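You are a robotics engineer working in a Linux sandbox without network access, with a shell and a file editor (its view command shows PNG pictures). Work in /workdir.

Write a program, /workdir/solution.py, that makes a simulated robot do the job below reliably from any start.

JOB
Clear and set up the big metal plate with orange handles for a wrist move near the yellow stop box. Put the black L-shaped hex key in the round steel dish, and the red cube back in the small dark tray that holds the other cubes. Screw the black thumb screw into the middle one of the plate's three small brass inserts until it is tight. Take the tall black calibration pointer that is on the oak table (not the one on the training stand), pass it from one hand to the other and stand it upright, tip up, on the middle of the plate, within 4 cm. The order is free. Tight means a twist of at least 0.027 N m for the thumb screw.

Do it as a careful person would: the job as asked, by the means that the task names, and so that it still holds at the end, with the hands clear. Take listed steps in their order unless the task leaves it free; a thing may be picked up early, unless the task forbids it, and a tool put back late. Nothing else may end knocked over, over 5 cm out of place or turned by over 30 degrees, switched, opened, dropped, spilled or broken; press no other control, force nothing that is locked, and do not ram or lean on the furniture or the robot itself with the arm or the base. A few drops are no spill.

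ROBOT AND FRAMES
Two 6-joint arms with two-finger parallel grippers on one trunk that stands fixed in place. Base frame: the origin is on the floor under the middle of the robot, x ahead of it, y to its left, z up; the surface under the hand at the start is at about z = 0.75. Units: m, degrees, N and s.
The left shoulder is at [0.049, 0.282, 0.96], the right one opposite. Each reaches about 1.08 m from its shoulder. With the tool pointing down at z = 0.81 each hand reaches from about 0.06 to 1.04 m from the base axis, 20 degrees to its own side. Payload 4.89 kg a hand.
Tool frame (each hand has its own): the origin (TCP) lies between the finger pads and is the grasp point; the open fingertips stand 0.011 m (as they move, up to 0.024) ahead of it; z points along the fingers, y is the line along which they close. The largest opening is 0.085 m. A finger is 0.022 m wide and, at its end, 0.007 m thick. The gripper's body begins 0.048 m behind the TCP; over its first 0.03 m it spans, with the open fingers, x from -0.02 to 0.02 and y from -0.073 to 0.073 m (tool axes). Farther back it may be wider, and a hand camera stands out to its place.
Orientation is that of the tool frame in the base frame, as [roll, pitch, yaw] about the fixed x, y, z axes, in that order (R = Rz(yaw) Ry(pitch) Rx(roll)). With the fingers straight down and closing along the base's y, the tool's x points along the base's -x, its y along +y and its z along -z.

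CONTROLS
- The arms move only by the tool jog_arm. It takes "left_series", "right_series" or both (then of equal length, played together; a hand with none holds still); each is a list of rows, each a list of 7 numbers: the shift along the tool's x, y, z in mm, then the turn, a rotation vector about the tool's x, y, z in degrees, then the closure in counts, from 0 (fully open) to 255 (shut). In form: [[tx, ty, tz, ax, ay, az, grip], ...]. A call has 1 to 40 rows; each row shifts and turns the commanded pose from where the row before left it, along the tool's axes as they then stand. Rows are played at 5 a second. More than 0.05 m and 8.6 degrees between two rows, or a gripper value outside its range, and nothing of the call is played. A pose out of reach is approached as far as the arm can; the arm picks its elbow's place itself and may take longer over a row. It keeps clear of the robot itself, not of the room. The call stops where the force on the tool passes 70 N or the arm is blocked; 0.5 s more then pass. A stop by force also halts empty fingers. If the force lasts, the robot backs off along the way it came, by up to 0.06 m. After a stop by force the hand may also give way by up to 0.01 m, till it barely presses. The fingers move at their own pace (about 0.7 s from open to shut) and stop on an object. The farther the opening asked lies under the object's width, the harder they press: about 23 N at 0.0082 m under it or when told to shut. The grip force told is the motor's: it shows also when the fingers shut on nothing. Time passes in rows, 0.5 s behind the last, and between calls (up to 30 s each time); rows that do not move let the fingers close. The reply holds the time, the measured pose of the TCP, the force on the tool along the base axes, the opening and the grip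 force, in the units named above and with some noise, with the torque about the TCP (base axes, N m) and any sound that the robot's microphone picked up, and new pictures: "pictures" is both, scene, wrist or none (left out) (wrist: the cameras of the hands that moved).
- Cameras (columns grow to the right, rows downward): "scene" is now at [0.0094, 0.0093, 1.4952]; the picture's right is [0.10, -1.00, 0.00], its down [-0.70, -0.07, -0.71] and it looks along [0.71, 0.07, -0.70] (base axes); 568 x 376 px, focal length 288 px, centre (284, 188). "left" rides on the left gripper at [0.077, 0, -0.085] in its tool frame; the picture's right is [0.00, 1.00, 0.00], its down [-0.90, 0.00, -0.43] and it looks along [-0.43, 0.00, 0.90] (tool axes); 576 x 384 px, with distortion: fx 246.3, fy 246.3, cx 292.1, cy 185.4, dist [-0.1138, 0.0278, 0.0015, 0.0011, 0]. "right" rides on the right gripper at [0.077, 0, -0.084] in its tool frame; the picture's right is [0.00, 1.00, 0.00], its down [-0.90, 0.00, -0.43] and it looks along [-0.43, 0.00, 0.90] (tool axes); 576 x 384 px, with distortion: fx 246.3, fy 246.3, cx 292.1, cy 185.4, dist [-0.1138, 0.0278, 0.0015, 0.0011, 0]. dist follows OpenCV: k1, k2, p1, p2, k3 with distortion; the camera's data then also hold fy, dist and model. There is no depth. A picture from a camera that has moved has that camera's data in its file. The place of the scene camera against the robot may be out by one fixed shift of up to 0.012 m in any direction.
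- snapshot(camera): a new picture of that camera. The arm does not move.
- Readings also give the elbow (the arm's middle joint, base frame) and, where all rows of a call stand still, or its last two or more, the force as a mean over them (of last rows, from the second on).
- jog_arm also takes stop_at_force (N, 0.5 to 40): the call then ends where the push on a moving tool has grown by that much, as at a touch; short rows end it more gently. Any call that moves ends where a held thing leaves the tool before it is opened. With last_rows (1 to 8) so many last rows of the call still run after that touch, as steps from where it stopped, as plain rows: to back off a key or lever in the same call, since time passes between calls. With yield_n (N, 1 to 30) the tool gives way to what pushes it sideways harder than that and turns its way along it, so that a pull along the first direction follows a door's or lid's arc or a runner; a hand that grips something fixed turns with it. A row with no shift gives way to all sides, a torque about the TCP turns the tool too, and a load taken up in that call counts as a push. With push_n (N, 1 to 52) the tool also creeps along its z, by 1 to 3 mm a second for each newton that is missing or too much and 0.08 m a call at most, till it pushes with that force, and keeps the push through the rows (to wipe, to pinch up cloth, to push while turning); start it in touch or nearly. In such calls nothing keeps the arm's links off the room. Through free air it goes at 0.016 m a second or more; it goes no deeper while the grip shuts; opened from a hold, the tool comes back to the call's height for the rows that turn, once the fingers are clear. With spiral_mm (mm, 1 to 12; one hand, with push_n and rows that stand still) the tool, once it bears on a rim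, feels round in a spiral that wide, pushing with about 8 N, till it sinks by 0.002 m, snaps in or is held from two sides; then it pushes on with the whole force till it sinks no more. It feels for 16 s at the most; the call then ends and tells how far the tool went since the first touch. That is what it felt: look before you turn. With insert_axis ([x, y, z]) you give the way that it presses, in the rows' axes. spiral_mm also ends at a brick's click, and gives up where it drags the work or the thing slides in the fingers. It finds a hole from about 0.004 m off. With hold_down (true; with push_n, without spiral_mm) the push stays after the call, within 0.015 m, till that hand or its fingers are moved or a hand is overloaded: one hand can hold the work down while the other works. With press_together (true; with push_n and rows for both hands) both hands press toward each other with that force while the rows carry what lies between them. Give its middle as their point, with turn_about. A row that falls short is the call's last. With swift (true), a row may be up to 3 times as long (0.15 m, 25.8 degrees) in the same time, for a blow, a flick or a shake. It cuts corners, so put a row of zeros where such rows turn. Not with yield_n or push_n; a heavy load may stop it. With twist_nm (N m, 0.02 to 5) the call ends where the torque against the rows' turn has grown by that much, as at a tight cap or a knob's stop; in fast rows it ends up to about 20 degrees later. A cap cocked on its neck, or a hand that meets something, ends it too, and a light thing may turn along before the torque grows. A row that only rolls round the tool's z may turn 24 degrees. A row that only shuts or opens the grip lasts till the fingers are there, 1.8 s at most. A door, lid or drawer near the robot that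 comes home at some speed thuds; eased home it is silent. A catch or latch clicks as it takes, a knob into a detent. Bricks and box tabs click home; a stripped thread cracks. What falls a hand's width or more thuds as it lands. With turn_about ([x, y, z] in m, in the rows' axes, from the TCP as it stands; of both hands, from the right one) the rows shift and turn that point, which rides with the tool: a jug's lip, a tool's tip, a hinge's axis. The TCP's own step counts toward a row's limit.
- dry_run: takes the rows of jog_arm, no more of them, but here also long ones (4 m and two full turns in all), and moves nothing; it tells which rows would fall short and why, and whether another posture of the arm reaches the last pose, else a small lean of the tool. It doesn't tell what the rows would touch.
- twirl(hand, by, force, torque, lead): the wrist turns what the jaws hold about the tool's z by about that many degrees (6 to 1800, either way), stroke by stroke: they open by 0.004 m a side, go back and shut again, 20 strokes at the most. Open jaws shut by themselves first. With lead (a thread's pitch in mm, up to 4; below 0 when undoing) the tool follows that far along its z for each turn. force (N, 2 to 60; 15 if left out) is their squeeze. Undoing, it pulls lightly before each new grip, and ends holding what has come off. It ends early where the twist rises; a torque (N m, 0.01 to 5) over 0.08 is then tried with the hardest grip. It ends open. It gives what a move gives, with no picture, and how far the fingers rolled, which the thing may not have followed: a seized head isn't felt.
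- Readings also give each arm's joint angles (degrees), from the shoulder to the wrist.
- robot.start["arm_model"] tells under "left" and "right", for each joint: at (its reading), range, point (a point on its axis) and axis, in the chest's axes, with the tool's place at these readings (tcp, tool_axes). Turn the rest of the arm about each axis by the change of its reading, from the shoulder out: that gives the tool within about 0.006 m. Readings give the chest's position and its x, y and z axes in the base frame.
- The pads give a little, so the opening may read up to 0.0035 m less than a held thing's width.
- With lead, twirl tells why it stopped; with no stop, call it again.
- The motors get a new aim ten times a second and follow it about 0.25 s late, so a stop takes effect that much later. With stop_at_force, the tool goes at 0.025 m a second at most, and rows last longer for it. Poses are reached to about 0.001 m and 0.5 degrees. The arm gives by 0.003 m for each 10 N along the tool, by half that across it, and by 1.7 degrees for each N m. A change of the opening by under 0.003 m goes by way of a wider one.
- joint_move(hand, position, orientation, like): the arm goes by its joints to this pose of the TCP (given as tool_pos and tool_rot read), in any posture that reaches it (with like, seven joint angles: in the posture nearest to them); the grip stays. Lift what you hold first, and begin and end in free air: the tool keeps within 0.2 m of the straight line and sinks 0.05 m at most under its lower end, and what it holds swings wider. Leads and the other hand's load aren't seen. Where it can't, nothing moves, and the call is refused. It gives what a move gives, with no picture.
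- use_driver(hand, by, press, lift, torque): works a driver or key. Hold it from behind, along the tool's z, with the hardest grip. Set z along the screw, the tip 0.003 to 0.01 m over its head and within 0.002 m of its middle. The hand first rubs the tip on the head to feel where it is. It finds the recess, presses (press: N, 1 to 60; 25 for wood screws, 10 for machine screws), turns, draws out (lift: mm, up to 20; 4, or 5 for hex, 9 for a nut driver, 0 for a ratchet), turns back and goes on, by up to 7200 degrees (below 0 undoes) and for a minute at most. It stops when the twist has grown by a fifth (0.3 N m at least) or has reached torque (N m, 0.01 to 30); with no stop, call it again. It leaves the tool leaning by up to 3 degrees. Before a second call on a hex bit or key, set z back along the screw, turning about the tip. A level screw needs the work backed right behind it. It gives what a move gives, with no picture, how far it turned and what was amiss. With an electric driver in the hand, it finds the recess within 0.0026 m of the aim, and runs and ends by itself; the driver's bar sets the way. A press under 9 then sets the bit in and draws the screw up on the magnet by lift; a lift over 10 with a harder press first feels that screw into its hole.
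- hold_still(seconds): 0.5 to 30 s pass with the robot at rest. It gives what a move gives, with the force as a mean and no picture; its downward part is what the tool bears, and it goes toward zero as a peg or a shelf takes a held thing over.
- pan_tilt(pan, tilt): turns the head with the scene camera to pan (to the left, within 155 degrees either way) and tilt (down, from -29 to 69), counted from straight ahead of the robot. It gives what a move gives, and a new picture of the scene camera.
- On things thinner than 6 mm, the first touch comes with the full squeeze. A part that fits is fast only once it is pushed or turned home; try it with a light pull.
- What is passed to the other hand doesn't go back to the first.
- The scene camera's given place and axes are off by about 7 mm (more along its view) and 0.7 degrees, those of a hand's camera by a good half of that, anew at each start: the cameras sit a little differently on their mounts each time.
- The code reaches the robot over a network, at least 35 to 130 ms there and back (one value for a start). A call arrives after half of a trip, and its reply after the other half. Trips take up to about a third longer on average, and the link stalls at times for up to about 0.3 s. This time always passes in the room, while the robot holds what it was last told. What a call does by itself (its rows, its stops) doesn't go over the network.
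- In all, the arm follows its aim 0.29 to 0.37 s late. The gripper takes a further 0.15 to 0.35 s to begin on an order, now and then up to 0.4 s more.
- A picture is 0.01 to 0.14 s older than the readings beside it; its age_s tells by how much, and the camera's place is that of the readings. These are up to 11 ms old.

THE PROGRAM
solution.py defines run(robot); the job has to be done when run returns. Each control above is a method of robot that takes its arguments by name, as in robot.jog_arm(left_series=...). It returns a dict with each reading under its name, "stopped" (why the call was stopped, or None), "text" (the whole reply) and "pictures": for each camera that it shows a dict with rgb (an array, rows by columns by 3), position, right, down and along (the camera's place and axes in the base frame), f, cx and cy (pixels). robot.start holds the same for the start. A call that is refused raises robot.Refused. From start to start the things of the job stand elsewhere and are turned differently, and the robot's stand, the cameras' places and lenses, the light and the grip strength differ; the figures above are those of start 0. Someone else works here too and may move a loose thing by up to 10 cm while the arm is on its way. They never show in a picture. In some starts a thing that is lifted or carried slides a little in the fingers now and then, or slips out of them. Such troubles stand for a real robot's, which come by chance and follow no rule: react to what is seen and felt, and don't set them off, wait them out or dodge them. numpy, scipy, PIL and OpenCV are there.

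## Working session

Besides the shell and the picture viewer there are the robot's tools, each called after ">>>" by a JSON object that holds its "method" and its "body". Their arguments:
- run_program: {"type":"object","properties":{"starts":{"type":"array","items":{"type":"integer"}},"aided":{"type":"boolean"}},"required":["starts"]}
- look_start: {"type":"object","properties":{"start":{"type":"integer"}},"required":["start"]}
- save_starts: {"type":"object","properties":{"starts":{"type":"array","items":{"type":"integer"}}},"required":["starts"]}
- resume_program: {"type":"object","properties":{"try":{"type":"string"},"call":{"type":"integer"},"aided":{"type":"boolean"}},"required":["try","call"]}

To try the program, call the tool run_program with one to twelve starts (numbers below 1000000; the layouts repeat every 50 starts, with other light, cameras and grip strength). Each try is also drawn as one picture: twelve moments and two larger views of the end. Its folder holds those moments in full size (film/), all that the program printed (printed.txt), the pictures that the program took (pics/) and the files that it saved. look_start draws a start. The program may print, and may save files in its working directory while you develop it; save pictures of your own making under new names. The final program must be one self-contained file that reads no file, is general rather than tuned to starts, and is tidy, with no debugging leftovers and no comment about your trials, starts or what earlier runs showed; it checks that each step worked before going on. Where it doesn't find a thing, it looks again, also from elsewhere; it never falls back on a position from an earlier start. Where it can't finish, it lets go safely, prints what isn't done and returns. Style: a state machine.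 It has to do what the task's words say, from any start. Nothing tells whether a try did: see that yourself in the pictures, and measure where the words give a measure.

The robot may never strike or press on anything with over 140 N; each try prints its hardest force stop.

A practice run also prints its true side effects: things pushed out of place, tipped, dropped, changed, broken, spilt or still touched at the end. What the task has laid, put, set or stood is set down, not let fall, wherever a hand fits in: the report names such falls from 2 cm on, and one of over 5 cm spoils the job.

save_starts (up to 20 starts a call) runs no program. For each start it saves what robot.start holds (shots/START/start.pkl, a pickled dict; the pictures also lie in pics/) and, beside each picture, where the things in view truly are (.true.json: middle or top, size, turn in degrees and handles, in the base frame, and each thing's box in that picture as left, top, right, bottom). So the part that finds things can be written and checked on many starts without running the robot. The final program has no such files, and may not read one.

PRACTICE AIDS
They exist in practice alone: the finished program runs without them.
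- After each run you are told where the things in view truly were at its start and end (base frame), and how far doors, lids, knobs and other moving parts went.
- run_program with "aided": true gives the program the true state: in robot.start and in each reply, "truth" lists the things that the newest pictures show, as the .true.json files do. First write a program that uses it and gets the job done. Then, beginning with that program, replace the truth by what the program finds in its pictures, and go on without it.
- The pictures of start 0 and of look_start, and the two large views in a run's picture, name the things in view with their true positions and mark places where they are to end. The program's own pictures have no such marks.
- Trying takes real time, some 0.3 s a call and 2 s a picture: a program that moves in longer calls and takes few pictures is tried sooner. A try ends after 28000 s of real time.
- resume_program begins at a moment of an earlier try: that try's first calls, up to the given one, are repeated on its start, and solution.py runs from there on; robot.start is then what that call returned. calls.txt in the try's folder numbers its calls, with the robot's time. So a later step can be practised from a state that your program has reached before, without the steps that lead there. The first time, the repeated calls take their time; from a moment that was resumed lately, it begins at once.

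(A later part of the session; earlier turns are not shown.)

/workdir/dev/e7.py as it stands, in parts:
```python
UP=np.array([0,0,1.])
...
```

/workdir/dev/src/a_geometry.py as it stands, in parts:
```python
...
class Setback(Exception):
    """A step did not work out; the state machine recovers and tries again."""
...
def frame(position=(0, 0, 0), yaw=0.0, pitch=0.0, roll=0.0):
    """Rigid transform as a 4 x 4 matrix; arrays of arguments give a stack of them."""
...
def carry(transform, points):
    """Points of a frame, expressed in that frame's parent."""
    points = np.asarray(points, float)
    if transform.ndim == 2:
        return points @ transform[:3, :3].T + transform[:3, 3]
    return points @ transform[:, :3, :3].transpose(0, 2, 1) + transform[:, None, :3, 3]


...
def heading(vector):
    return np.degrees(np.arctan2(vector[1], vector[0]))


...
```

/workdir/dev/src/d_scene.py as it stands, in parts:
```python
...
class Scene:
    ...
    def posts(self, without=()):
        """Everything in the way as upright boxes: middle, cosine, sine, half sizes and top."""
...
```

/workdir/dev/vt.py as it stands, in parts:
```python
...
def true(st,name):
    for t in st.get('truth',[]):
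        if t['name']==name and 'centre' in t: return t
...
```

```bash
cd /workdir; cat dev/e7.py; cat dev/t_head.py; cat dev/t_wrist.py; cat dev/logview.py dev/mosaic.py; ls runs/009_start0 runs/009_start0/film | head -40
```

```text
UP=np.array([0,0,1.])
def run(robot):
    x = X(robot); T={}
    def upd(r):
        for t in r.get('truth',[]):
            if 'centre' in t: T[t['name']]=t
    def snap(h,tag):
        r=x.snap(h,tag); upd(r); x.log[-1][3]['truth']=r['truth']; return r
    def park(h):
        s=1 if h=='left' else -1
        p=x.cmd[h][0].copy(); p[2]=max(p[2],1.02); x.go(h,p); x.go(h,[0.38,0.52*s,1.1],down(0),grip=0,rest=1)
    def view(h,t,yaw,lean,d,tag):
        R=down(yaw,lean); x.go(h,np.array(t)-R@[0.01,0,d],R,rest=2); snap(h,tag)
    park('left'); park('right')
    x.last=robot.pan_tilt(pan=0,tilt=50); snap('scene','survey')
    P=np.array([*T['fixture plate']['centre'][:2],0.782]); I=P+[-0.178,-0.063,0]
    for h,s in (('left',1),('right',-1)):
        x.go(h,[0.6,0.2*s,1.05])
        for yaw,lean,d in [(0,0,.14),(-90*s,0,.14),(-150*s,-20,.16),(-90*s,25,.16),(0,30,.15),(90*s,0,.14)]:
            view(h,I,yaw,lean,d,'cal')
        view(h,P+[-0.05,-0.1*-s,0],0,15,0.24,'wide')
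        view(h,P+[-0.45,0.1*s,-0.03],0,0,0.28,'wide')
        park(h)
    h='left'; c=np.array(T['thumb screw']['centre'])
    x.go(h,[*c[:2],1.0],down(0),grip=130)
    yaw=0 if abs(T['calibration pointer']['centre'][1]-c[1])>0.1 else 90
    if np.hypot(*(np.array(T['calibration pointer']['centre'])-c)[:2])>0.11:
        x.go(h,[*c[:2],0.83],down(0),rest=1); x.go(h,[*c[:2],0.7885],rest=1); x.setgrip(h,255); x.go(h,[*c[:2],0.93]); x.go(h,P+[-0.25,0.05,0.15])
        x.go(h,P+[-0.12,0.0,0.11]); rows=x.rows(h,P+[-0.12,-0.08,0.11],None,step=0.02,grip=100); x.last=robot.jog_arm(left_series=rows); x.wait(2)
        print('drop',x.last.get('sound'))
        view(h,P+[-0.12,-0.05,0],0,0,0.25,'screw'); print(T['thumb screw'])
        c=T['thumb screw']['centre']
        view(h,c,0,0,0.14,'screw'); view(h,c,-70,20,0.14,'screw')
    park(h); h='right'; snap('scene','survey'); c=np.array(T['calibration pointer']['centre']); c[2]=0.75
    R=down(60,30); x.go(h,c+0.25*UP,R,grip=120); x.go(h,c+0.105*UP-0.1*R[:,2],rest=2); snap(h,'ptr far'); x.go(h,c+0.105*UP,rest=2); snap(h,'ptr at'); x.setgrip(h,255)
    x.go(h,c+0.2*UP,rest=2); snap(h,'ptr held'); x.go(h,P+[-0.4,-0.1,0.2]);x.go(h,P+[-0.14,-0.2,0.2],down(60,int(T['fixture plate']['centre'][0]*1000)%3*20))
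    rows=x.rows(h,P+[-0.1,-0.1,0.2],None,step=0.03,grip=100); x.last=robot.jog_arm(right_series=rows); x.wait(2)
    x.go(h,P+[-0.2,-0.15,0.28],down(20,10),rest=2); snap(h,'ptr'); print(T['calibration pointer']); print(T['thumb screw'])
    park(h); snap('scene','survey')
    x.save()
from vt import *
import json
items=[]
for f in sorted(glob.glob('../runs/00[569]*/log.pkl')):
    e=pickle.load(open(f,'rb'))[0]; items.append((f[8:-8],e[2],{'truth':json.load(open(f'../shots/{f[17:-8]}/pics/000_scene.true.json'))['things']}))
if len(sys.argv)>1:
  items=[]
  for s in range(20):
    d=pickle.load(open(f'../shots/{s}/start.pkl','rb')); items.append((s,d['pictures']['scene'],{'truth':json.load(open(f'../shots/{s}/pics/000_scene.true.json'))['things']}))
ims=[]
for name,c,st in items:
    v=View(c,camera_pose(c)); S=Scene(); out=[]; t0=time.time(); im=draw(v,[])
    for th in (S.plate,S.tray,S.pointer,S.dish,S.cube,S.screw,S.key):
        ok=S.spot(v,th,np.array([0.75,0]),0.7); tr=true(st,NAMES[th.name])
        if ok: draw(v,[carry(th.pose,p) for p in th.seen],im=im)
        out.append(f"{th.name[-5:]} "+(f"{S.score:.2f} {'' if th.stance=='upright' else th.stance[0]}"+(str(((centre(th)-tr['centre'])[:2]*1000).round().astype(int).tolist()).replace(' ','') if tr else '?') if ok else 'NONE'))
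        if th is S.plate and not ok: break
    print(name,' | '.join(out),round(time.time()-t0,1)); ims.append(im)
mosaic(ims[:12],'m.png',3)
from vt import *
import json,collections
def setpose(S,th,t):
    c=np.array(t['centre']); tilt=t.get('tilt',0); yaw=t['yaw']
    if th is S.tray: yaw+=90
    if tilt>20 and th is not S.key: th.pose=None; return
    th.stance='upright'; rest=th.resting('upright'); pts=carry(rest,np.vstack(th.solid)); mid=(pts.min(0)+pts.max(0))/2
    th.pose=frame(c,yaw)@frame(-mid)@rest
stats=collections.defaultdict(list); ims=[]
for s in sys.argv[1:]:
    L=pickle.load(open(f'../runs/009_start{s}/log.pkl','rb')); m,plate=calib(L); T={}
    for e in L[:17]:
        for t in e[3].get('truth',[]):
            if 'centre' in t: T[t['name']]=t
    for i,e in enumerate(L):
        for t in e[3].get('truth',[]):
            if 'centre' in t: T[t['name']]=t
        if e[1]=='scene' or e[0]=='ptr held' or (e[0]=='cal' and i%3): continue
        v=mkview(e,m[e[1]]); S=Scene(); S.plate.pose=plate
        for th in S.things[1:]:
            if NAMES[th.name] in T: setpose(S,th,T[NAMES[th.name]])
        for th in S.things[1:]:
            tr=T.get(NAMES[th.name])
            if tr is None: continue
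            keep=th.pose,th.stance; c=np.array(tr['centre']); u=v.project(c)
            vis=np.isfinite(v.sample(v.masked(v.tints['dark']),u[None]))[0] and 20<u[0]<556 and 20<u[1]<364
            look=carry(v.pose,[0,0,1])-v.pose[:3,3]; g=v.pose[:3,3]+look*(0.76-v.pose[2,3])/look[2]
            t0=time.time(); ok=S.spot(v,th,g,0.35); dt=time.time()-t0
            err=(centre(th)-c)[:2]*1000 if ok else None
            rng=norm(c-v.pose[:3,3])
            if ok and norm(err)<20: stats[th.name].append((S.score,*err,rng,dt)); res='ok' 
            elif ok: res='FALSE'
            else: res='miss' if vis and rng<0.42 and np.abs(c-g)[:2].max()<0.33 else None
            if res=='ok' and (norm(err)>3 or (th is not S.key and (th.stance=='upright')!=(tr['tilt']<20)) or tr['tilt']>20 or (th is S.key and th.stance!='upright')): res='note'
            if res and res!='ok':
                print(s,i,e[0],th.name,res,round(S.score,2),th.stance,tr['tilt'],None if err is None else err.round(1),'rng',rng.round(2))
                if res!='note':
                    im=draw(v,[carry(th.pose,p) for p in th.seen] if ok else []); cv2.putText(im,f'{s} {i} {th.name} {res}',(5,15),0,0.5,(0,255,0),1); ims.append(im)
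            th.pose,th.stance=keep
for k,a in stats.items():
    a=np.array(a); print(k,len(a),'score',np.percentile(a[:,0],[0,10,50]).round(2),'mean',a[:,1:3].mean(0).round(1),'sd',a[:,1:3].std(0).round(1),'t',a[:,4].max().round(1))
if ims: mosaic(ims[:12],'m.png',3)
import pickle,sys,cv2,numpy as np
from mosaic import mosaic
def show(run,tags,cols=3,scale=1):
    log=pickle.load(open(f'/workdir/runs/{run}/log.pkl','rb')); ims=[]
    for i,(tag,cam,c,st) in enumerate(log):
        if tags is None or tag in tags or str(i) in tags:
            im=c['rgb'][...,::-1].copy(); cv2.putText(im,f'{i} {tag}',(5,15),0,0.5,(0,255,0),1); ims.append(im)
    mosaic(ims,'/workdir/dev/m.png',cols,scale)
if __name__=='__main__': show(sys.argv[1],sys.argv[4:] or None,int(sys.argv[2]),float(sys.argv[3]))
import sys, cv2, numpy as np
def mosaic(paths, out, cols=3, scale=1.0):
    ims=[cv2.imread(p) if isinstance(p,str) else p for p in paths]
    ims=[cv2.resize(i,None,fx=scale,fy=scale,interpolation=cv2.INTER_CUBIC) if scale!=1 else i for i in ims]
    h=max(i.shape[0] for i in ims); w=max(i.shape[1] for i in ims)
    rows=(len(ims)+cols-1)//cols
    M=np.zeros((rows*h,cols*w,3),np.uint8)
    for k,i in enumerate(ims):
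        r,c=divmod(k,cols); M[r*h:r*h+i.shape[0],c*w:c*w+i.shape[1]]=i
    cv2.imwrite(out,M)
if __name__=='__main__':
    mosaic(sys.argv[4:],sys.argv[1],int(sys.argv[2]),float(sys.argv[3]))
runs/009_start0:
calls.txt
film
film.png
log.pkl
pics
printed.txt
solution.py

runs/009_start0/film:
00_0s.png
01_9s.png
02_16s.png
03_37s.png
04_49s.png
05_64s.png
06_78s.png
07_89s.png
08_104s.png
09_116s.png
10_131s.png
11_136s.png
```

View /workdir/start0/pics/000_scene.png

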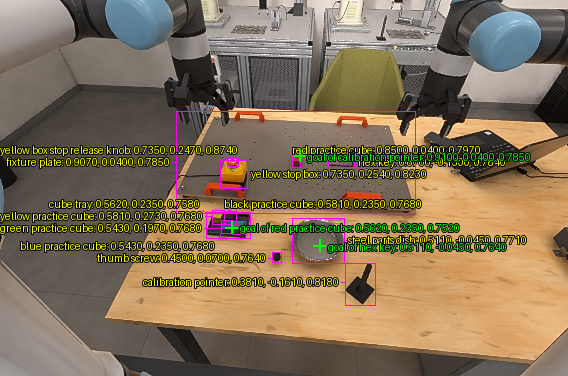

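```bash
cd /workdir; cat dev/e4.py | head -120; echo ------; cat dev/e5.py | head -150
```

```text
UP=np.array([0,0,1.])
def run(robot):
    x = X(robot); A={h:Arm(h,robot.start) for h in ('left','right')}
    T={}
    def see(cam,tag):
        r=x.snap(cam,tag); x.log[-1][3]['truth']=r['truth']
        for t in r['truth']:
            if 'centre' in t and 'size' in t:
                o=T.get(t['name'])
                if o and (np.linalg.norm(np.array(o['centre'])-t['centre'])>0.004) and t['name'] not in held: print('  MOVED',tag,t['name'],o['centre'],o['yaw'],'->',t['centre'],t['yaw'],t['tilt'])
                T[t['name']]=t
    held=set()
    def C(n): return np.array(T[n]['centre'])
    def ok(h,p,R):
        q=A[h].solve(np.array(p),R); return q is not None and 20<q[2]<155 and abs(q[5])<170
    def rel(h,n,tag):
        see(h,tag); p,R=x.pose(h); t=T[n]; print('  inhand',tag,((C(n)-p)@R*1000).round(1),t['yaw'],t['tilt'],'w',x.last[h+'_gripper_width'], 'snd', x.last.get('sound'))
    def park(h):
        s=A[h].side; p=x.cmd[h][0]; x.go(h,[p[0]-0.03,p[1],max(p[2],1.02)]); x.go(h,[0.42,0.45*s,1.1],down(0))
    def grasp(h,n,cands,pfun,g0):
        for k in range(3):
            p=pfun(); R=next(R for R in cands() if ok(h,p,R) and ok(h,p-0.1*R[:,2],R))
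            x.go(h,p-0.16*R[:,2],R,grip=g0); see(h,n+' far')
            x.go(h,p-0.06*R[:,2],R,rest=1); see(h,n+' near')
            if np.linalg.norm(pfun()-p)<0.003: break
        x.go(h,p,R,step=0.02,rest=1); see(h,n+' at'); x.setgrip(h,255); held.add(n); rel(h,n,'shut')
        x.go(h,p+0.1*UP-0.04*R[:,2],R); rel(h,n,'lifted')
        return R
    x.go('left',[0.42,0.45,1.1],down(0)); x.go('right',[0.42,-0.45,1.1],down(0))
    x.last=robot.pan_tilt(pan=0,tilt=50); see('scene','survey')
    P=C('fixture plate'); PZ=0.782
    # key
    h='right'
    def kp():
        t=T['hex key']; a=np.radians(t['yaw']); return np.array([*t['handles'][0][:2],PZ+0.026])+0.017*np.array([np.cos(a),np.sin(a),0])
    R=grasp(h,'hex key',lambda:[down(T['hex key']['yaw']+180,l) for l in (0,10,20,30,-10,-20)],kp,190)
    d=C('steel parts dish'); x.go(h,[d[0],d[1],0.95],R); rel(h,'hex key','carried')
    d=C('steel parts dish'); o=C('hex key')-x.pose(h)[0]; x.go(h,[d[0]-o[0],d[1]-o[1],0.80],R)
    x.go(h,x.cmd[h][0]-0.04*UP,step=0.002,stop_at_force=3); x.show(h,'keydown'); x.setgrip(h,200); x.go(h,x.cmd[h][0]+0.17*UP); see(h,'key in dish'); print(T['hex key'])
    park(h)
    # cube
    h='left'; n='red practice cube'
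    R=grasp(h,n,lambda:[down((T[n]['yaw']+45)%90-45,l) for l in (0,10,15,20,25,30)],lambda:C(n)+[0,0,0.015+0.011],120)
    d=C('cube tray'); x.go(h,[d[0],d[1],0.95],R); rel(h,n,'carried')
    d=C('cube tray')+[-0.021,0.041,0]; o=C(n)-x.pose(h)[0]; x.go(h,[d[0]-o[0],d[1]-o[1],0.803-o[2]],R,rest=1); rel(h,n,'over slot')
    x.go(h,x.cmd[h][0]-0.045*UP,step=0.002,stop_at_force=3); x.show(h,'cubedown'); x.setgrip(h,152); x.show(h,'opened'); x.go(h,x.cmd[h][0]+0.03*UP,step=0.01); x.go(h,x.cmd[h][0]+0.14*UP); see(h,'cube in tray'); print([(k[:4],T[k]['centre'],T[k]['yaw']) for k in T if 'practice' in k])
    park(h)
    # pointer
    h='right'; n='calibration pointer'
    def pp(): return C(n)*[1,1,0]+[0,0,0.795]
    R=grasp(h,n,lambda:[down(a,55,180) for a in (70,80,60,50,90,100)],pp,120)
    H=np.array([0.50,0.0,0.93]); R1=down(80,55,180); x.go(h,H+[0,0,0.045],R1); rel(h,n,'carried')
    g='left'; R2=down(-100,30); p2=C(n)+[0,0,0.108-0.0685]
    x.go(g,p2-0.12*R2[:,2],R2,grip=150); see(g,'handover far'); x.go(g,p2-0.05*R2[:,2],R2); see(g,'handover near'); x.go(g,p2,R2,step=0.02,rest=1); x.show(g,'at'); x.setgrip(g,255); x.show(g,'shut'); x.show(h,'other'); see('scene','both')
    x.setgrip(h,120); rel(g,n,'passed'); x.go(h,x.cmd[h][0]-0.12*R1[:,2]); park(h)
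    o=C(n)-x.pose(g)[0]
    goal=np.array([P[0],P[1],PZ+0.108])
    R3=next(R for R in [down(a,30) for a in (-40,-30,-20,-50)] if ok(g,goal,R) and ok(g,goal+0.1*UP,R))
    x.go(g,goal+0.1*UP,R3); rel(g,n,'carried2'); x.go(g,goal+0.015*UP); x.go(g,goal-0.02*UP,step=0.002,stop_at_force=3); x.show(g,'ptrdown'); x.setgrip(g,140); x.go(g,x.cmd[g][0]-0.12*R3[:,2]); see(g,'pointer placed'); print(T[n])
    # screw
    h='left'; n='thumb screw'
    x.go(h,[0.6,0.1,1.02],down(0))
    R=grasp(h,n,lambda:[down(0)],lambda:C(n)*[1,1,0]+[0,0,0.7885],130)
    I=P+[-0.178,-0.063,0]; x.go(h,[I[0],I[1],0.90]); rel(h,n,'carried')
    o=C(n)-x.pose(h)[0]; x.go(h,[I[0]-o[0],I[1]-o[1],0.83],rest=2); rel(h,n,'over')
    x.go(h,x.cmd[h][0]-0.02*UP,step=0.001,stop_at_force=3); x.show(h,'touch')
    x.last = robot.jog_arm(left_series=[[0]*6+[255]]*3, push_n=5, spiral_mm=3); x.cmd[h]=x.pose(h); x.show(h,'spiral'); rel(h,n,'in')
    x.setgrip(h,140); x.go(h,x.cmd[h][0]+0.08*UP); x.wait(2); see(h,'screw left'); print(T[n])
    x.save()
------
UP=np.array([0,0,1.])
def run(robot):
    x = X(robot); h='right'
    def key():
        r=x.snap(h); return [t for t in r['truth'] if t['name']=='hex key'][0]
    x.go('left',[0.42,0.45,1.1],down(0))
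    x.go(h,[0.8,-0.15,0.95],down(90),grip=200)
    for name,pre,gs,lean in [('touch',0,[255],0),('pre1',0.001,[255],0),('pre2',0.002,[255],0),('soft',0.0005,[230,243],0),('soft2',0.0005,[230,240,255],0),('lean15',0.0005,[255],15),('lean25',0.0005,[243],25)]:
        t=key(); a=np.radians(t['yaw']); R=down(t['yaw']+180,lean)
        p=np.array([*t['handles'][0][:2],0.7845])+0.017*np.array([np.cos(a),np.sin(a),0])-0.02*R[:,2]
        x.go(h,p+0.02*UP,R,grip=200,rest=1)
        x.go(h,p-0.01*UP,step=0.002,stop_at_force=3); z0=x.pose(h)[0][2]
        if pre: x.go(h,x.cmd[h][0]-pre*UP,rest=2)
        f0=x.last[h+'_force'][2]
        for g in gs: x.setgrip(h,g)
        s=(x.pose(h)[0][2],x.last[h+'_gripper_width'],x.last[h+'_finger_force'],x.last[h+'_force'][2])
        x.go(h,x.cmd[h][0]+0.03*UP,step=0.01,rest=1); t=key()
        print(name,'touch',z0,f0,'shut',s,'lifted',t['centre'][2],t['tilt'],x.last[h+'_gripper_width'],x.last[h+'_finger_force'])
        x.go(h,x.cmd[h][0]-0.04*UP,step=0.003,stop_at_force=3); x.setgrip(h,200); x.go(h,x.cmd[h][0]+0.06*UP)
    x.go(h,[0.5,-0.2,1.05],down(90,0),grip=0)
    x.go(h,[0.5,-0.05,1.0],down(90,64.5),rest=2)
    x.go('left',[0.5,0.2,1.05],down(-90,0),grip=160)
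    x.go('left',[0.5,-0.01,0.985],down(-90,0),rest=2); x.snap(h,'profile')
    x.save()
```

```bash
cd /workdir; python3 -c "
import json
d=json.load(open('shots/0/pics/000_scene.true.json'))
for t in d['things']: print({k:v for k,v in t.items() if k!='box'})
"; cat dev/tab.py; python3 dev/tab.py 2>/dev/null | head -30
```

```text
{'name': 'hex key', 'centre': [0.87, -0.13, 0.784], 'size': [0.095, 0.036, 0.005], 'yaw': -90.0, 'tilt': 0, 'foot_top_z': [0.782, 0.787], 'handles': [[0.855, -0.121, 0.784]]}
{'name': 'parts dish', 'top': [0.511, -0.045, 0.764], 'size': [0.094, 0.094], 'yaw': -87.0}
{'name': 'red practice cube', 'centre': [0.85, 0.04, 0.797], 'size': [0.03, 0.03, 0.03], 'yaw': -90.0, 'tilt': 0, 'foot_top_z': [0.782, 0.812]}
{'name': 'cube tray', 'top': [0.562, 0.235, 0.752], 'size': [0.116, 0.078], 'yaw': -90.0}
{'name': 'calibration pointer', 'centre': [0.381, -0.161, 0.818], 'size': [0.056, 0.056, 0.137], 'yaw': -130.0, 'tilt': 0, 'foot_top_z': [0.75, 0.887]}
{'name': 'fixture plate', 'centre': [0.907, 0.04, 0.785], 'size': [0.796, 0.498, 0.071], 'yaw': -90.0, 'tilt': 0, 'foot_top_z': [0.75, 0.821], 'handles': [[0.67, 0.269, 0.817], [0.67, -0.189, 0.817], [1.144, 0.269, 0.817]]}
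{'name': 'yellow box stop release knob', 'centre': [0.735, 0.247, 0.874], 'handles': [[0.735, 0.247, 0.874]], 'moves': 'turns', 'axis': [0.0, 0.0, -1.0], 'pivot': [0.735, 0.247, 0.85], 'now': -0.0, 'shut_open': [0.0, 40.0]}
{'name': 'yellow stop box', 'centre': [0.735, 0.254, 0.823], 'size': [0.089, 0.072, 0.081], 'yaw': -90.0, 'tilt': 0, 'foot_top_z': [0.782, 0.863]}
{'name': 'black practice cube', 'centre': [0.581, 0.235, 0.768], 'size': [0.03, 0.03, 0.03], 'yaw': -89.0, 'tilt': 0, 'foot_top_z': [0.753, 0.783]}
{'name': 'yellow practice cube', 'centre': [0.581, 0.273, 0.768], 'size': [0.03, 0.03, 0.03], 'yaw': -91.0, 'tilt': 0, 'foot_top_z': [0.753, 0.783]}
{'name': 'blue practice cube', 'centre': [0.543, 0.235, 0.768], 'size': [0.03, 0.03, 0.03], 'yaw': -90.0, 'tilt': 0, 'foot_top_z': [0.753, 0.783]}
{'name': 'green practice cube', 'centre': [0.543, 0.197, 0.768], 'size': [0.03, 0.03, 0.03], 'yaw': -88.0, 'tilt': 0, 'foot_top_z': [0.753, 0.783]}
{'name': 'cube tray', 'centre': [0.562, 0.235, 0.758], 'size': [0.122, 0.084, 0.016], 'yaw': -90.0, 'tilt': 0, 'foot_top_z': [0.75, 0.766]}
{'name': 'thumb screw', 'centre': [0.45, 0.07, 0.764], 'size': [0.024, 0.024, 0.029], 'yaw': -90.0, 'tilt': 0, 'foot_top_z': [0.75, 0.779]}
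{'name': 'steel parts dish', 'centre': [0.511, -0.045, 0.771], 'size': [0.15, 0.146, 0.042], 'yaw': -87.0, 'tilt': 0, 'foot_top_z': [0.75, 0.792]}
import json,pickle,sys,numpy as np
def truth(s):
    T={}
    for c in ['scene','left','right']:
        for t in json.load(open(f'shots/{s}/pics/000_{c}.true.json'))['things']:
            T[t['name']+('' if 'centre' in t else '_top')]=t
    return T
if __name__=='__main__':
  names=set()
  for s in range(int(sys.argv[1]),int(sys.argv[2])):
    T=truth(s); names|=set(T)
    P=T['fixture plate']
    def loc(n):
        if n not in T: return None
        t=T[n]; return (np.array(t['centre'][:2])-P['centre'][:2]).round(3).tolist(), round(t['yaw'])
    d=pickle.load(open(f'shots/{s}/start.pkl','rb'))
    print(s,P['centre'][:2],'dish',loc('steel parts dish'),'ptr',loc('calibration pointer'),'scr',loc('thumb screw'),'head',d['head pan, tilt'],[p['f'] for c,p in d['pictures'].items()],d['left_tool_pos'],d['right_tool_pos'])
  print(names)
```

```bash
cd /workdir; python3 -c "
import pickle,numpy as np
np.set_printoptions(precision=3,suppress=True,linewidth=150)
d=pickle.load(open('shots/0/start.pkl','rb'))
print(d.keys())
for k,v in d['arm_model']['left'].items(): print(k,v)
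for k,v in d['arm_model']['right'].items(): print(k,v)
"; cat runs/008_start0/printed.txt | cut -c1-400 | tail -30; cat dev/e6.py
```

```text
dict_keys(['stopped', 'text', 't', 'left_tool_pos', 'left_tool_rot', 'left_force', 'left_torque', 'left_gripper_width', 'left_finger_force', 'left_joint angles', 'left_elbow', 'right_tool_pos', 'right_tool_rot', 'right_force', 'right_torque', 'right_gripper_width', 'right_finger_force', 'right_joint angles', 'right_elbow', 'chest position', 'chest axes', 'head pan, tilt', 'pictures', 'arm_model'])
at [4.4, 5.45, 0.0, 86.71, 92.17, 89.98, 4.4]
range [[-170.0, 170.0], [-95.0, 112.0], [0.0, 0.0], [2.0, 164.0], [-66.0, 273.0], [-170.0, 170.0], [-175.0, 175.0]]
point [[0.06, 0.42, 0.0], [0.0494, 0.2824, 0.0], [0.0494, 0.2824, 0.0], [0.0997, 0.4099, 0.4231], [0.4903, 0.3799, 0.4083], [0.4805, 0.2533, 0.4083], [0.5802, 0.2456, 0.3083]]
axis [[0.0, 0.0, -1.0], [0.0766, 0.9971, 0.0], [0.0, 0.0, 0.0], [0.0766, 0.9971, 0.0], [-0.0766, -0.9971, 0.0], [0.9971, -0.0766, 0.0002], [-0.0002, 0.0003, 1.0]]
slides [False, False, False, False, False, False, False]
tcp [0.5803, 0.2455, 0.1663]
tool_axes [[-1.0, 0.0, -0.0002], [0.0, 1.0, -0.0003], [0.0002, -0.0003, -1.0]]
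at [1.38, 10.53, 0.0, 85.22, 95.75, 90.0, 1.39]
range [[-170.0, 170.0], [-95.0, 112.0], [0.0, 0.0], [2.0, 164.0], [-66.0, 273.0], [-170.0, 170.0], [-175.0, 175.0]]
point [[0.06, -0.42, 0.0], [0.0567, -0.282, 0.0], [0.0567, -0.282, 0.0], [0.1375, -0.4111, 0.4178], [0.5274, -0.4018, 0.3786], [0.5243, -0.2748, 0.3786], [0.6243, -0.2724, 0.2786]]
axis [[0.0, 0.0, 1.0], [-0.024, 0.9997, 0.0], [0.0, 0.0, 0.0], [-0.024, 0.9997, 0.0], [0.024, -0.9997, 0.0], [-0.9997, -0.024, 0.0], [0.0, -0.0001, -1.0]]
slides [False, False, False, False, False, False, False]
tcp [0.6243, -0.2724, 0.1365]
tool_axes [[-1.0, 0.0002, 0.0], [0.0002, 1.0, -0.0001], [0.0, -0.0001, -1.0]]
(0, -6) 0 touch [-0.3 -5.4  1.5]
    [([1.7, 0.1, 0.7], [-0.12, 0.04, 0.1]), ([-0.9, -0.1, 1.0], [-0.07, -0.27, 0.04]), ([0.6, 0.9, 1.1], [0.08, 0.12, 0.12]), ([1.0, -1.9, 1.1], [-0.06, 1.06, 2.46])] ([0.728, -0.03, 0.796], 1, -94.0)
(2, 0) 3 touch [ 2.5 -0.4  1.4]
   spiral 10 [0.7 1.2 0.8] : it sank and bears again, or is held from
    [([0.1, -0.1, 1.0], [-3.05, -0.37, 2.57]), ([0.0, 0.0, 1.0], [2.92, -3.35, 1.61]), ([0.0, 0.1, 1.0], [-1.2, -5.38, 1.6]), ([0.1, -0.1, 1.0], [-1.14, 1.56, 2.35])] ([0.729, -0.023, 0.796], 0, -97.0)
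(0, 3) 4 touch [0.9 1.3 0.9]
   spiral 18 [0.6 1.1 0.7] : it sank and bears again, or is held from
    [([0.1, 0.0, 1.0], [-3.14, 0.53, 2.55]), ([-0.1, 0.0, 1.0], [2.28, 0.16, 2.16]), ([-0.1, 0.1, 1.0], [1.26, -2.34, 2.29]), ([0.0, -0.1, 1.0], [-1.06, 4.48, 3.25])] ([0.729, -0.023, 0.796], 0, -98.0)
(-3, 3) 5 touch [0.5 1.2 0.7]
   spiral 7 [0.4 1.2 0.6] : it sank and bears again, or is held from
    [([0.1, 0.0, 1.0], [-5.73, 1.18, 2.83]), ([-0.1, 0.0, 1.0], [2.15, 0.31, 2.25]), ([0.0, 0.1, 1.0], [-1.95, -1.76, 2.69]), ([0.0, -0.1, 1.0], [-2.39, 4.78, 3.1])] ([0.729, -0.023, 0.796], 0, -98.0)
(0, 0) 3 touch [0.9 1.  0.8]
   spiral 5 [0.9 1.1 0.7] : it sank and bears again, or is held from
    [([0.1, 0.0, 1.0], [-3.17, 1.08, 2.15]), ([-0.1, 0.0, 1.0], [2.13, 0.34, 1.79]), ([-0.1, 0.1, 1.0], [0.76, -2.02, 2.01]), ([0.0, -0.1, 1.0], [-0.3, 1.93, 3.4])] ([0.729, -0.023, 0.796], 0, -98.0)
223.0 None 1070.0 7 [0.729, -0.0235, 0.8162] ([0.729, -0.023, 0.794], 0, -89.0)
285.2 None 910.0 6 [0.729, -0.0234, 0.8139] ([0.729, -0.023, 0.792], 0, 81.0)
347.5 None 900.0 6 [0.7295, -0.0233, 0.8124] ([0.729, -0.023, 0.79], 0, -99.0)
384.1 the twist at the wrist rose to the torque asked for 305.0 4 [0.7287, -0.0238, 0.8114] ([0.729, -0.023, 0.79], 0, -89.0)
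['stopped', 'text', 't', 'left_tool_pos', 'left_tool_rot', 'left_force', 'left_mean force', 'left_torque', 'left_gripper_width', 'left_finger_force', 'left_joint angles', 'left_elbow', 'right_tool_pos', 'right_tool_rot', 'right_force', 'right_mean force', 'right_torque', 'right_gripper_width', 'right_finger_force', 'right_joint angles', 'right_elbow', "left joints allow a turn about the tool's z o
0 179.9 0.001 ([0.729, -0.023, 0.79], 0, -89.0) None
1 179.0 0.029 ([0.729, -0.023, 0.79], 0, -90.0) None
2 178.0 0.012 ([0.729, -0.023, 0.79], 0, -90.0) None
4 176.1 0.021 ([0.729, -0.023, 0.79], 0, -92.0) None
8 172.6 0.181 ([0.729, -0.023, 0.79], 0, -93.0) None
12 168.6 0.038 ([0.729, -0.023, 0.79], 0, -93.0) None
18 162.6 0.187 ([0.729, -0.023, 0.79], 0, -93.0) None
26 154.3 0.152 ([0.729, -0.023, 0.79], 0, -93.0) None
36 144.6 0.143 ([0.729, -0.023, 0.79], 0, -93.0) None
50 130.6 0.054 ([0.729, -0.023, 0.79], 0, -93.0) None
{'stopped': None, 'text': 'every row is in reach', 'every row is in reach': '', 'truth': [{'name': 'hex key', 'centre': [0.87, -0.13, 0.784], 'size': [0.095, 0.036, 0.005], 'yaw': -90.0, 'tilt': 0, 'foot_top_z': [0.782, 0.787], 'handles': [[0.855, -0.121, 0.784]]}, {'name': 'parts dish', 'top': [0.511, -0.045, 0.764], 'size': [0.094, 0.094], 'yaw': -87.0}, {'name': 'red practice cube', 'centre': [
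UP=np.array([0,0,1.])
def run(robot):
    x = X(robot); h='left'
    def scr():
        r=x.snap(h); t=[t for t in r['truth'] if t['name']=='thumb screw'][0]; return t['centre'],t['tilt'],t['yaw']
    x.go(h, [0.45, 0.07, 0.83], down(0),grip=130); x.go(h, [0.45, 0.07, 0.7885],rest=2); x.setgrip(h,255)
    o=np.array([0.45,0.07,0])-x.pose(h)[0]*[1,1,0]; z0=x.pose(h)[0][2]
    x.go(h,[0.45,0.07,0.88]); I=np.array([0.729,-0.023,0]); x.go(h,I+0.88*UP)
    def wiggle():
        c=x.cmd[h][0]-0.001*UP; out=[]
        for d in ([.0015,0,0],[-.0015,0,0],[0,.0015,0],[0,-.0015,0]):
            x.go(h,c+d,rest=3); out.append((((x.pose(h)[0]-c)*1000).round(1).tolist(),x.last.get('left_mean force')))
        x.go(h,c); return out
    for off,sp in [((0,0),0),((1,0),0),((0,2),0),((3,0),0),((0,-6),0),((2,0),3),((0,3),4),((-3,3),5),((0,0),3)]:
        x.go(h,I-o+np.array([*off,0])/1000+(z0+0.037)*UP,down(0),rest=2)
        x.go(h,x.cmd[h][0]-0.012*UP,step=0.001,stop_at_force=3)
        print(off,sp,'touch',((x.pose(h)[0]+o-I-(z0+0.032)*UP)*1000).round(1))
        if sp:
            t0=x.last['t']; x.last = robot.jog_arm(left_series=[[0]*6+[255]]*3, push_n=5, spiral_mm=sp); x.cmd[h]=x.pose(h)
            print('   spiral',round(x.last['t']-t0),((x.pose(h)[0]+o-I-(z0+0.032)*UP)*1000).round(1),(x.last['stopped'] or '')[28:70])
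        print('   ',wiggle(),scr())
        x.go(h,x.cmd[h][0]+0.008*UP)
    x.go(h,x.cmd[h][0]-0.012*UP,step=0.001,stop_at_force=3)
    x.setgrip(h,140); x.go(h,I+(0.782+0.012+0.0235)*UP,down(0),rest=2)
    for i in range(6):
        x.last = robot.twirl(hand=h, by=1500, lead=0.7, torque=0.06); print(x.last['t'],x.last['stopped'],x.last['fingers rolled'],x.last['strokes'],x.last['left_tool_pos'],scr())
        if x.last['stopped']: break
    x.cmd[h]=x.pose(h); x.go(h,I+0.813*UP,down(0),rest=2); x.setgrip(h,255)
    print(list(x.last))
    def tq():
        v=[]
        for _ in range(12): x.wait(0.5); v.append(x.last['left_torque'][2])
        return round(np.mean(v),3)
    for a in [0,1,2,4,8,12,18,26,36,50]:
        x.go(h,x.cmd[h][0],down(-a),rest=1); print(a,x.last['left_tool_rot'][2],tq(),scr(),x.last.get('sound'))
    x.setgrip(h,130); x.go(h,I+0.9*UP)
    print(robot.dry_run(left_series=x.rows(h,[0.1,-0.1,0.9],down(0),step=0.3)))
    x.save()
```

View /workdir/runs/006_start1/film.png

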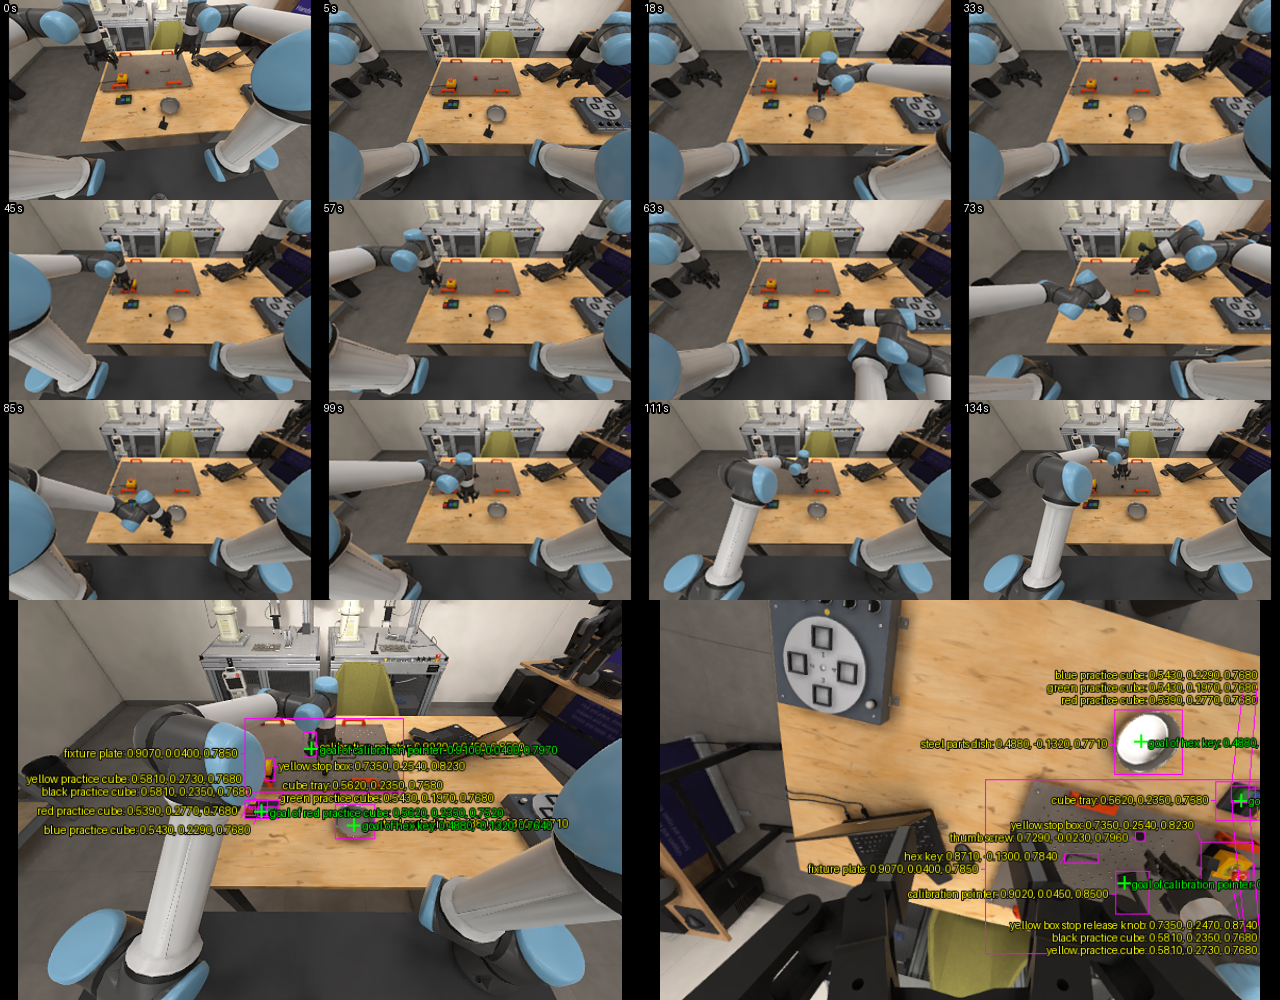

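```bash
cd /workdir/dev/src; cat > e_arm.py <<'EOF'
# ---------------------------------------------------------------------------------------- arms
# A tool pose is (x, y, z, yaw, lean): the fingers close along a level line, and lean from straight
# down towards the heading `yaw`. At a positive lean the camera is under the hand.

MARGIN = 0.025   # the room that a move keeps wherever it can
HAND_BALLS = np.array([[0, 0, -90, 42], [0, 0, -140, 46], [82, 0, -98, 23], [50, 0, -112, 22],
                       [-40, 0, -92, 24], [-40, 0, -122, 24]]) / 1000   # middle and radius


def tool_frame(pose):
    pose = np.asarray(pose, float)
    return frame(pose[..., :3], pose[..., 3], 180 - pose[..., 4])


def tool_pose(tool):
    lean = np.degrees(np.arctan2(-tool[2, 0], -tool[2, 2]))
    return np.array([*tool[:3, 3], heading(tool[:, 1]) - 90, lean])


def shifted(pose, shift):
    return pose + np.append(shift, [0, 0])


def raised(pose, height):
    return shifted(pose, height * UP)


def backed(pose, distance):
    return shifted(pose, -distance * tool_frame(pose)[:3, 2])


def aimed(point, yaw, lean, offset):
    """The tool pose that has a point at this offset in its own frame."""
    pose = np.array([*point, yaw, lean])
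    return shifted(pose, -tool_frame(pose)[:3, :3] @ offset)


def steps(corners, stride, turn=7.5):
    """Poses along straight legs between corners, each within one row of the one before."""
    poses = []
    for start, end in zip(corners, corners[1:]):
        count = int(np.ceil(max(norm(end[:3] - start[:3]) / stride, norm(end[3:] - start[3:]) / turn)))
        poses += list(np.linspace(start, end, count + 1)[1:])
    return poses or [corners[-1]]


def gaps(points, posts):
    """How far each point is from the nearest post."""
    x, y, z = np.moveaxis(points[..., None].astype(np.float32), -2, 0)
    middle_x, middle_y, cosine, sine, half_x, half_y, top = posts.astype(np.float32).T
    along = np.abs((x - middle_x) * cosine + (y - middle_y) * sine) - half_x
    across = np.abs((y - middle_y) * cosine - (x - middle_x) * sine) - half_y
    return np.maximum(np.maximum(along, across), z - top).min(axis=-1)


def cheapest(options, room_of, purpose, least_room=0.001):
    """The best of some (cost, option) pairs, where lack of room adds to the cost."""
    best, lowest = None, np.inf
    for cost, option in sorted(options, key=lambda pair: pair[0]):
        if cost >= lowest:
            break
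        room = room_of(option)
        cost += 5 * (MARGIN - room).clip(0).sum()
        if room.min() >= least_room and cost < lowest:
            best, lowest = option, cost
    if best is None:
        raise Setback(f"no room {purpose}")
    return best


class Arm:
    """Where an arm's links are for given frames of its tool, with the elbow up."""

    def __init__(self, start, side):
        model = start["arm_model"][side]
        points, axes = np.array(model["point"]), np.array(model["axis"])
        self.sign = 1 if side == "left" else -1
        self.base = points[0] @ np.array(start["chest axes"]) + start["chest position"]
        self.upper, self.fore = norm(np.cross(points[[3, 4]] - points[[1, 3]], axes[1]), axis=1)
        self.offset = abs((points[5] - points[0]) @ axes[1])
        self.wrist = abs((points[6] - points[5]) @ axes[5])
        self.flange = abs((model["tcp"] - points[5]) @ axes[6])

    def solve(self, tools):
        """Gives the slack in the joints (as a length), the tool's roll, its yaw and balls of the arm.

        The yaw is counted so that a turn from one to another stays in the last joint's range.
        """
        fingers, back = tools[:, :3, 2], -tools[:, :3, 0]
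        centre = tools[:, :3, 3] - self.flange * fingers
        radius = norm((centre - self.base)[:, :2], axis=1)
        swing = (heading((centre - self.base).T)
                 + self.sign * np.degrees(np.arcsin((self.offset / radius).clip(max=1))))
        ahead, across = frame(yaw=swing)[:, :3, :2].transpose(2, 0, 1)
        link = np.cross(across, fingers)
        spread = norm(link, axis=1)
        link /= -spread[:, None]
        roll = np.degrees(np.arctan2((np.cross(back, link) * fingers).sum(axis=1),
                                     (back * link).sum(axis=1)))
        inward = -self.sign * self.offset * across
        wrist = centre - self.wrist * link - inward
        span = norm(wrist - self.base, axis=1, keepdims=True)
        along = (span ** 2 + self.upper ** 2 - self.fore ** 2) / (2 * span)
        aside = np.sqrt((self.upper ** 2 - along ** 2).clip(0))
        line = (wrist - self.base) / span
        elbow = self.base + along * line + aside * np.cross(line, across)

        forearm = [elbow + share * (wrist - elbow) for share in np.linspace(1, 0, 6)]
        upper_arm = [self.base + inward + share * (elbow - self.base) for share in (0.4, 0.7, 1)]
        links = np.stack(forearm + upper_arm + [wrist + inward, centre], axis=1)
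        hand = carry(tools, HAND_BALLS[:, :3])
        radii = np.append([0.05] * 5 + [0.065] * 4 + [0.055] * 2, HAND_BALLS[:, 3])
        folded = norm(hand[:, :, None] - links[:, None, :5], axis=-1) - HAND_BALLS[:, 3:] - 0.05
        slack = np.min([1.5 * (self.upper + self.fore - 0.01 - span[:, 0]), span[:, 0] - 0.17,
                        radius - 0.23, 0.0025 * (171 - np.abs(roll)), 0.2 * (spread - 0.4),
                        folded.min(axis=(1, 2))], axis=0)
        return slack, swing + roll, np.concatenate([links, hand], axis=1), radii
EOF
cat > /workdir/dev/t_ik.py <<'EOF'
import pickle,glob
exec(''.join(open(f'/workdir/dev/src/{n}.py').read() for n in ('a_geometry','b_shapes','c_vision','d_scene','e_arm')))
np.set_printoptions(precision=3,suppress=True,linewidth=170)
st=pickle.load(open('/workdir/shots/0/start.pkl','rb'))
A={s:Arm(st,s) for s in ('left','right')}
print(vars(A['left']),vars(A['right']))
for e in pickle.load(open('/workdir/runs/009_start0/log.pkl','rb'))[1::2]+pickle.load(open('/workdir/runs/006_start1/log.pkl','rb'))[8::2]:
    h=e[1]
    if h=='scene': continue
    r=e[3]; a=r[h+'_tool_rot']; T=frame(r[h+'_tool_pos'],a[2],a[1],a[0])
    slack,yaw,b,rad=A[h].solve(T[None])
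    print(h,tool_pose(T),'slack',slack,'yaw',yaw,'elbow err',b[0,5]-r[h+'_elbow'],r[h+'_joint angles'])
for s in range(20):
    st=pickle.load(open(f'/workdir/shots/{s}/start.pkl','rb')); print(st['left_tool_pos'],st['right_tool_pos'],st['left_tool_rot'],st['right_tool_rot'])
EOF
python3 /workdir/dev/t_ik.py
```

```text
{'sign': 1, 'base': array([0.06, 0.42, 0.96]), 'upper': np.float64(0.42503925738803067), 'fore': np.float64(0.39204473671168755), 'offset': np.float64(0.13400626999999996), 'wrist': np.float64(0.09998069000000007), 'flange': np.float64(0.2420223)} {'sign': -1, 'base': array([ 0.06, -0.42,  0.96]), 'upper': np.float64(0.4249546312284703), 'fore': np.float64(0.3919712523868944), 'offset': np.float64(0.13401324), 'wrist': np.float64(0.10002759999999998), 'flange': np.float64(0.24209975999999997)}
left [ 0.739 -0.024  0.92   0.    -0.   ] slack [0.1] yaw [0.] elbow err [0.002 0.006 0.001] [23.7, 48.1, 0.0, 54.0, 102.0, 90.0, 23.7]
left [   0.674   -0.056    0.929 -149.966  -19.8  ] slack [0.077] yaw [-151.4] elbow err [0.006 0.006 0.   ] [33.3, 40.2, 0.0, 71.3, 120.7, 107.7, -118.1]
left [ 0.662 -0.024  0.916 -0.15  30.2  ] slack [0.081] yaw [-3.722] elbow err [0.003 0.005 0.001] [30.9, 33.7, 0.0, 92.7, 152.9, 105.0, 27.2]
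left [ 0.805  0.139  1.016 -0.274 14.9  ] slack [0.096] yaw [-0.679] elbow err [ 0.002  0.005 -0.   ] [11.9, 35.3, 0.0, 66.7, 116.6, 93.1, 11.3]
right [ 0.742 -0.025  0.922  0.    -0.   ] slack [0.1] yaw [-0.] elbow err [ 0.    -0.007  0.003] [20.3, 44.5, 0.0, 60.2, 104.7, 90.0, 20.3]
right [   0.674    0.008    0.928 -210.134  -19.8  ] slack [0.078] yaw [151.402] elbow err [ 0.003 -0.005  0.001] [30.1, 36.2, 0.0, 78.6, 124.9, 107.1, -121.4]
right [ 0.662 -0.022  0.916  0.25  30.1  ] slack [0.084] yaw [3.336] elbow err [ 0.001 -0.005 -0.001] [27.0, 30.5, 0.0, 98.6, 156.5, 102.9, 23.7]
right [ 0.804 -0.06   1.016  0.126 15.2  ] slack [0.094] yaw [0.686] elbow err [ 0.002 -0.004  0.   ] [17.9, 40.2, 0.0, 58.7, 113.4, 94.5, 17.2]
left [ 0.795 -0.011  1.032 -0.1    0.   ] slack [0.003] yaw [-0.1] elbow err [ 0.004  0.009 -0.001] [21.3, 57.6, 0.0, 19.7, 77.3, 90.0, 21.2]
left [  0.781  -0.033   0.929 -70.     19.9  ] slack [0.113] yaw [-68.268] elbow err [ 0.002  0.006 -0.001] [18.7, 46.1, 0.0, 61.7, 120.5, 74.6, -49.6]
right [ 0.355 -0.203  0.941 60.1   29.9  ] slack [0.031] yaw [56.862] elbow err [-0.005 -0.008 -0.   ] [-5.4, -29.6, 0.0, 150.6, 134.4, 63.0, -62.3]
right [ 0.379 -0.161  0.951 60.1   29.9  ] slack [0.071] yaw [56.195] elbow err [-0.001 -0.006 -0.002] [4.5, -19.6, 0.0, 145.5, 143.9, 65.7, -51.7]
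left [0.844 0.04  0.984 0.    0.   ] slack [0.002] yaw [0.] elbow err [0.001 0.008 0.   ] [17.0, 61.6, 0.0, 19.0, 80.6, 90.1, 17.0]
left [ 0.85   0.039  0.823  0.    -0.   ] slack [0.051] yaw [-0.] elbow err [0.001 0.008 0.002] [17.0, 64.2, 0.0, 37.7, 101.8, 90.0, 16.9]
left [ 0.847  0.038  0.963  0.    -0.   ] slack [0.007] yaw [-0.] elbow err [ 0.002  0.007 -0.001] [17.1, 62.1, 0.0, 21.2, 83.3, 90.0, 17.0]
left [ 0.54   0.275  0.834  0.    -0.   ] slack [0.1] yaw [-0.] elbow err [-0.002  0.012  0.001] [1.4, 16.6, 0.0, 121.5, 138.1, 90.0, 1.4]
right [   0.319   -0.195    0.972 -116.892  -51.329] slack [-0.059] yaw [-115.177] elbow err [-0.002 -0.007  0.   ] [-29.7, -65.1, 0.0, 158.2, 95.8, 38.4, 85.5]
right [   0.319   -0.195    0.972 -116.892  -51.329] slack [-0.059] yaw [-115.177] elbow err [-0.002 -0.007  0.   ] [-29.7, -65.1, 0.0, 158.2, 95.8, 38.4, 85.4]
right [   0.297   -0.209    1.098 -117.116  -51.255] slack [-0.085] yaw [-105.638] elbow err [-0.006 -0.009 -0.002] [-47.7, -68.7, 0.0, 133.6, 46.3, 41.0, 57.8]
left [   0.324   -0.       0.964 -100.199   29.7  ] slack [0.096] yaw [-97.726] elbow err [0.003 0.008 0.003] [27.8, -3.2, 0.0, 128.7, 135.1, 61.7, -69.9]
left [  0.906   0.037   0.99  -40.1    30.   ] slack [0.104] yaw [-36.86] elbow err [0.003 0.007 0.004] [12.5, 50.4, 0.0, 50.9, 128.4, 76.7, -24.3]
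left [ 0.449  0.068  0.949  0.    -0.   ] slack [0.1] yaw [-0.] elbow err [ 0.003  0.003 -0.001] [27.4, 8.6, 0.0, 110.3, 119.0, 90.0, 27.3]
left [ 0.449  0.068  0.79   0.    -0.1  ] slack [0.1] yaw [-0.] elbow err [ 0.001  0.006 -0.   ] [27.3, 24.3, 0.0, 119.3, 143.5, 89.9, 27.3]
left [ 0.451  0.065  0.927  0.    -0.1  ] slack [0.1] yaw [-0.] elbow err [ 0.002  0.006 -0.002] [27.5, 10.8, 0.0, 111.3, 122.0, 89.9, 27.5]
left [ 0.728 -0.022  0.83   0.    -0.1  ] slack [0.1] yaw [-0.] elbow err [ 0.002  0.01  -0.001] [23.8, 50.9, 0.0, 62.4, 113.2, 89.9, 23.8]
left [ 0.726 -0.02   0.9    0.     0.6  ] slack [0.1] yaw [-0.001] elbow err [0.003 0.007 0.002] [23.9, 46.5, 0.0, 59.9, 107.0, 90.2, 23.8]
[0.5803, 0.2455, 1.1261] [0.6243, -0.2724, 1.0965] [180.0, 0.0, 180.0] [-180.0, 0.0, 180.0]
[0.5093, 0.2338, 1.1072] [0.6061, -0.2197, 1.0818] [-180.0, 0.0, -180.0] [-180.0, 0.0, 180.0]
[0.5234, 0.2002, 1.1367] [0.654, -0.189, 1.0579] [180.0, 0.0, 180.0] [180.0, 0.0, -180.0]
[0.5266, 0.1923, 1.1179] [0.5464, -0.2377, 1.0772] [-180.0, 0.0, 180.0] [-180.0, 0.0, -180.0]
[0.5276, 0.1887, 1.0782] [0.5506, -0.341, 1.0762] [-180.0, 0.0, -180.0] [-180.0, 0.0, -180.0]
[0.5858, 0.2894, 1.1377] [0.529, -0.1851, 1.0958] [-180.0, 0.0, -180.0] [180.0, 0.0, -180.0]
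[0.6186, 0.1796, 1.0554] [0.5175, -0.2157, 1.1463] [-180.0, 0.0, -180.0] [-180.0, 0.0, 180.0]
[0.6043, 0.1425, 1.0573] [0.5482, -0.2458, 1.0859] [180.0, 0.0, 180.0] [180.0, 0.0, -180.0]
[0.5491, 0.2934, 1.0764] [0.5364, -0.163, 1.1361] [180.0, 0.0, -180.0] [180.0, 0.0, 180.0]
[0.5264, 0.1923, 1.1168] [0.6682, -0.2647, 1.0678] [180.0, 0.0, 180.0] [-180.0, 0.0, -180.0]
[0.6478, 0.328, 1.1143] [0.5316, -0.1767, 1.0415] [-180.0, 0.0, -180.0] [180.0, 0.0, 180.0]
[0.5907, 0.2235, 1.1354] [0.5242, -0.1983, 1.1235] [-180.0, 0.0, 180.0] [179.9, 0.1, 180.0]
[0.6663, 0.2933, 1.0926] [0.5286, -0.1862, 1.1253] [-180.0, 0.0, -180.0] [179.9, 0.1, -180.0]
[0.5421, 0.3307, 1.0825] [0.5791, -0.2351, 1.1271] [180.0, 0.0, 180.0] [-180.0, 0.0, 180.0]
[0.6541, 0.3857, 1.109] [0.5415, -0.1442, 1.1029] [-180.0, 0.0, 180.0] [179.9, 0.1, -180.0]
[0.5484, 0.1162, 1.0504] [0.5973, -0.3792, 1.0601] [-180.0, 0.0, -180.0] [-179.9, 0.0, 180.0]
[0.5406, 0.1487, 1.1334] [0.491, -0.27, 1.0628] [180.0, 0.0, 180.0] [-180.0, 0.0, 180.0]
[0.6132, 0.2775, 1.141] [0.5402, -0.249, 1.1456] [-180.0, 0.0, -180.0] [180.0, 0.0, -180.0]
[0.5952, 0.2632, 1.0649] [0.5576, -0.233, 1.0991] [180.0, 0.0, -180.0] [180.0, 0.0, 180.0]
[0.5377, 0.1587, 1.0559] [0.5211, -0.2062, 1.1206] [-180.0, 0.0, -180.0] [179.9, 0.0, 180.0]
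```

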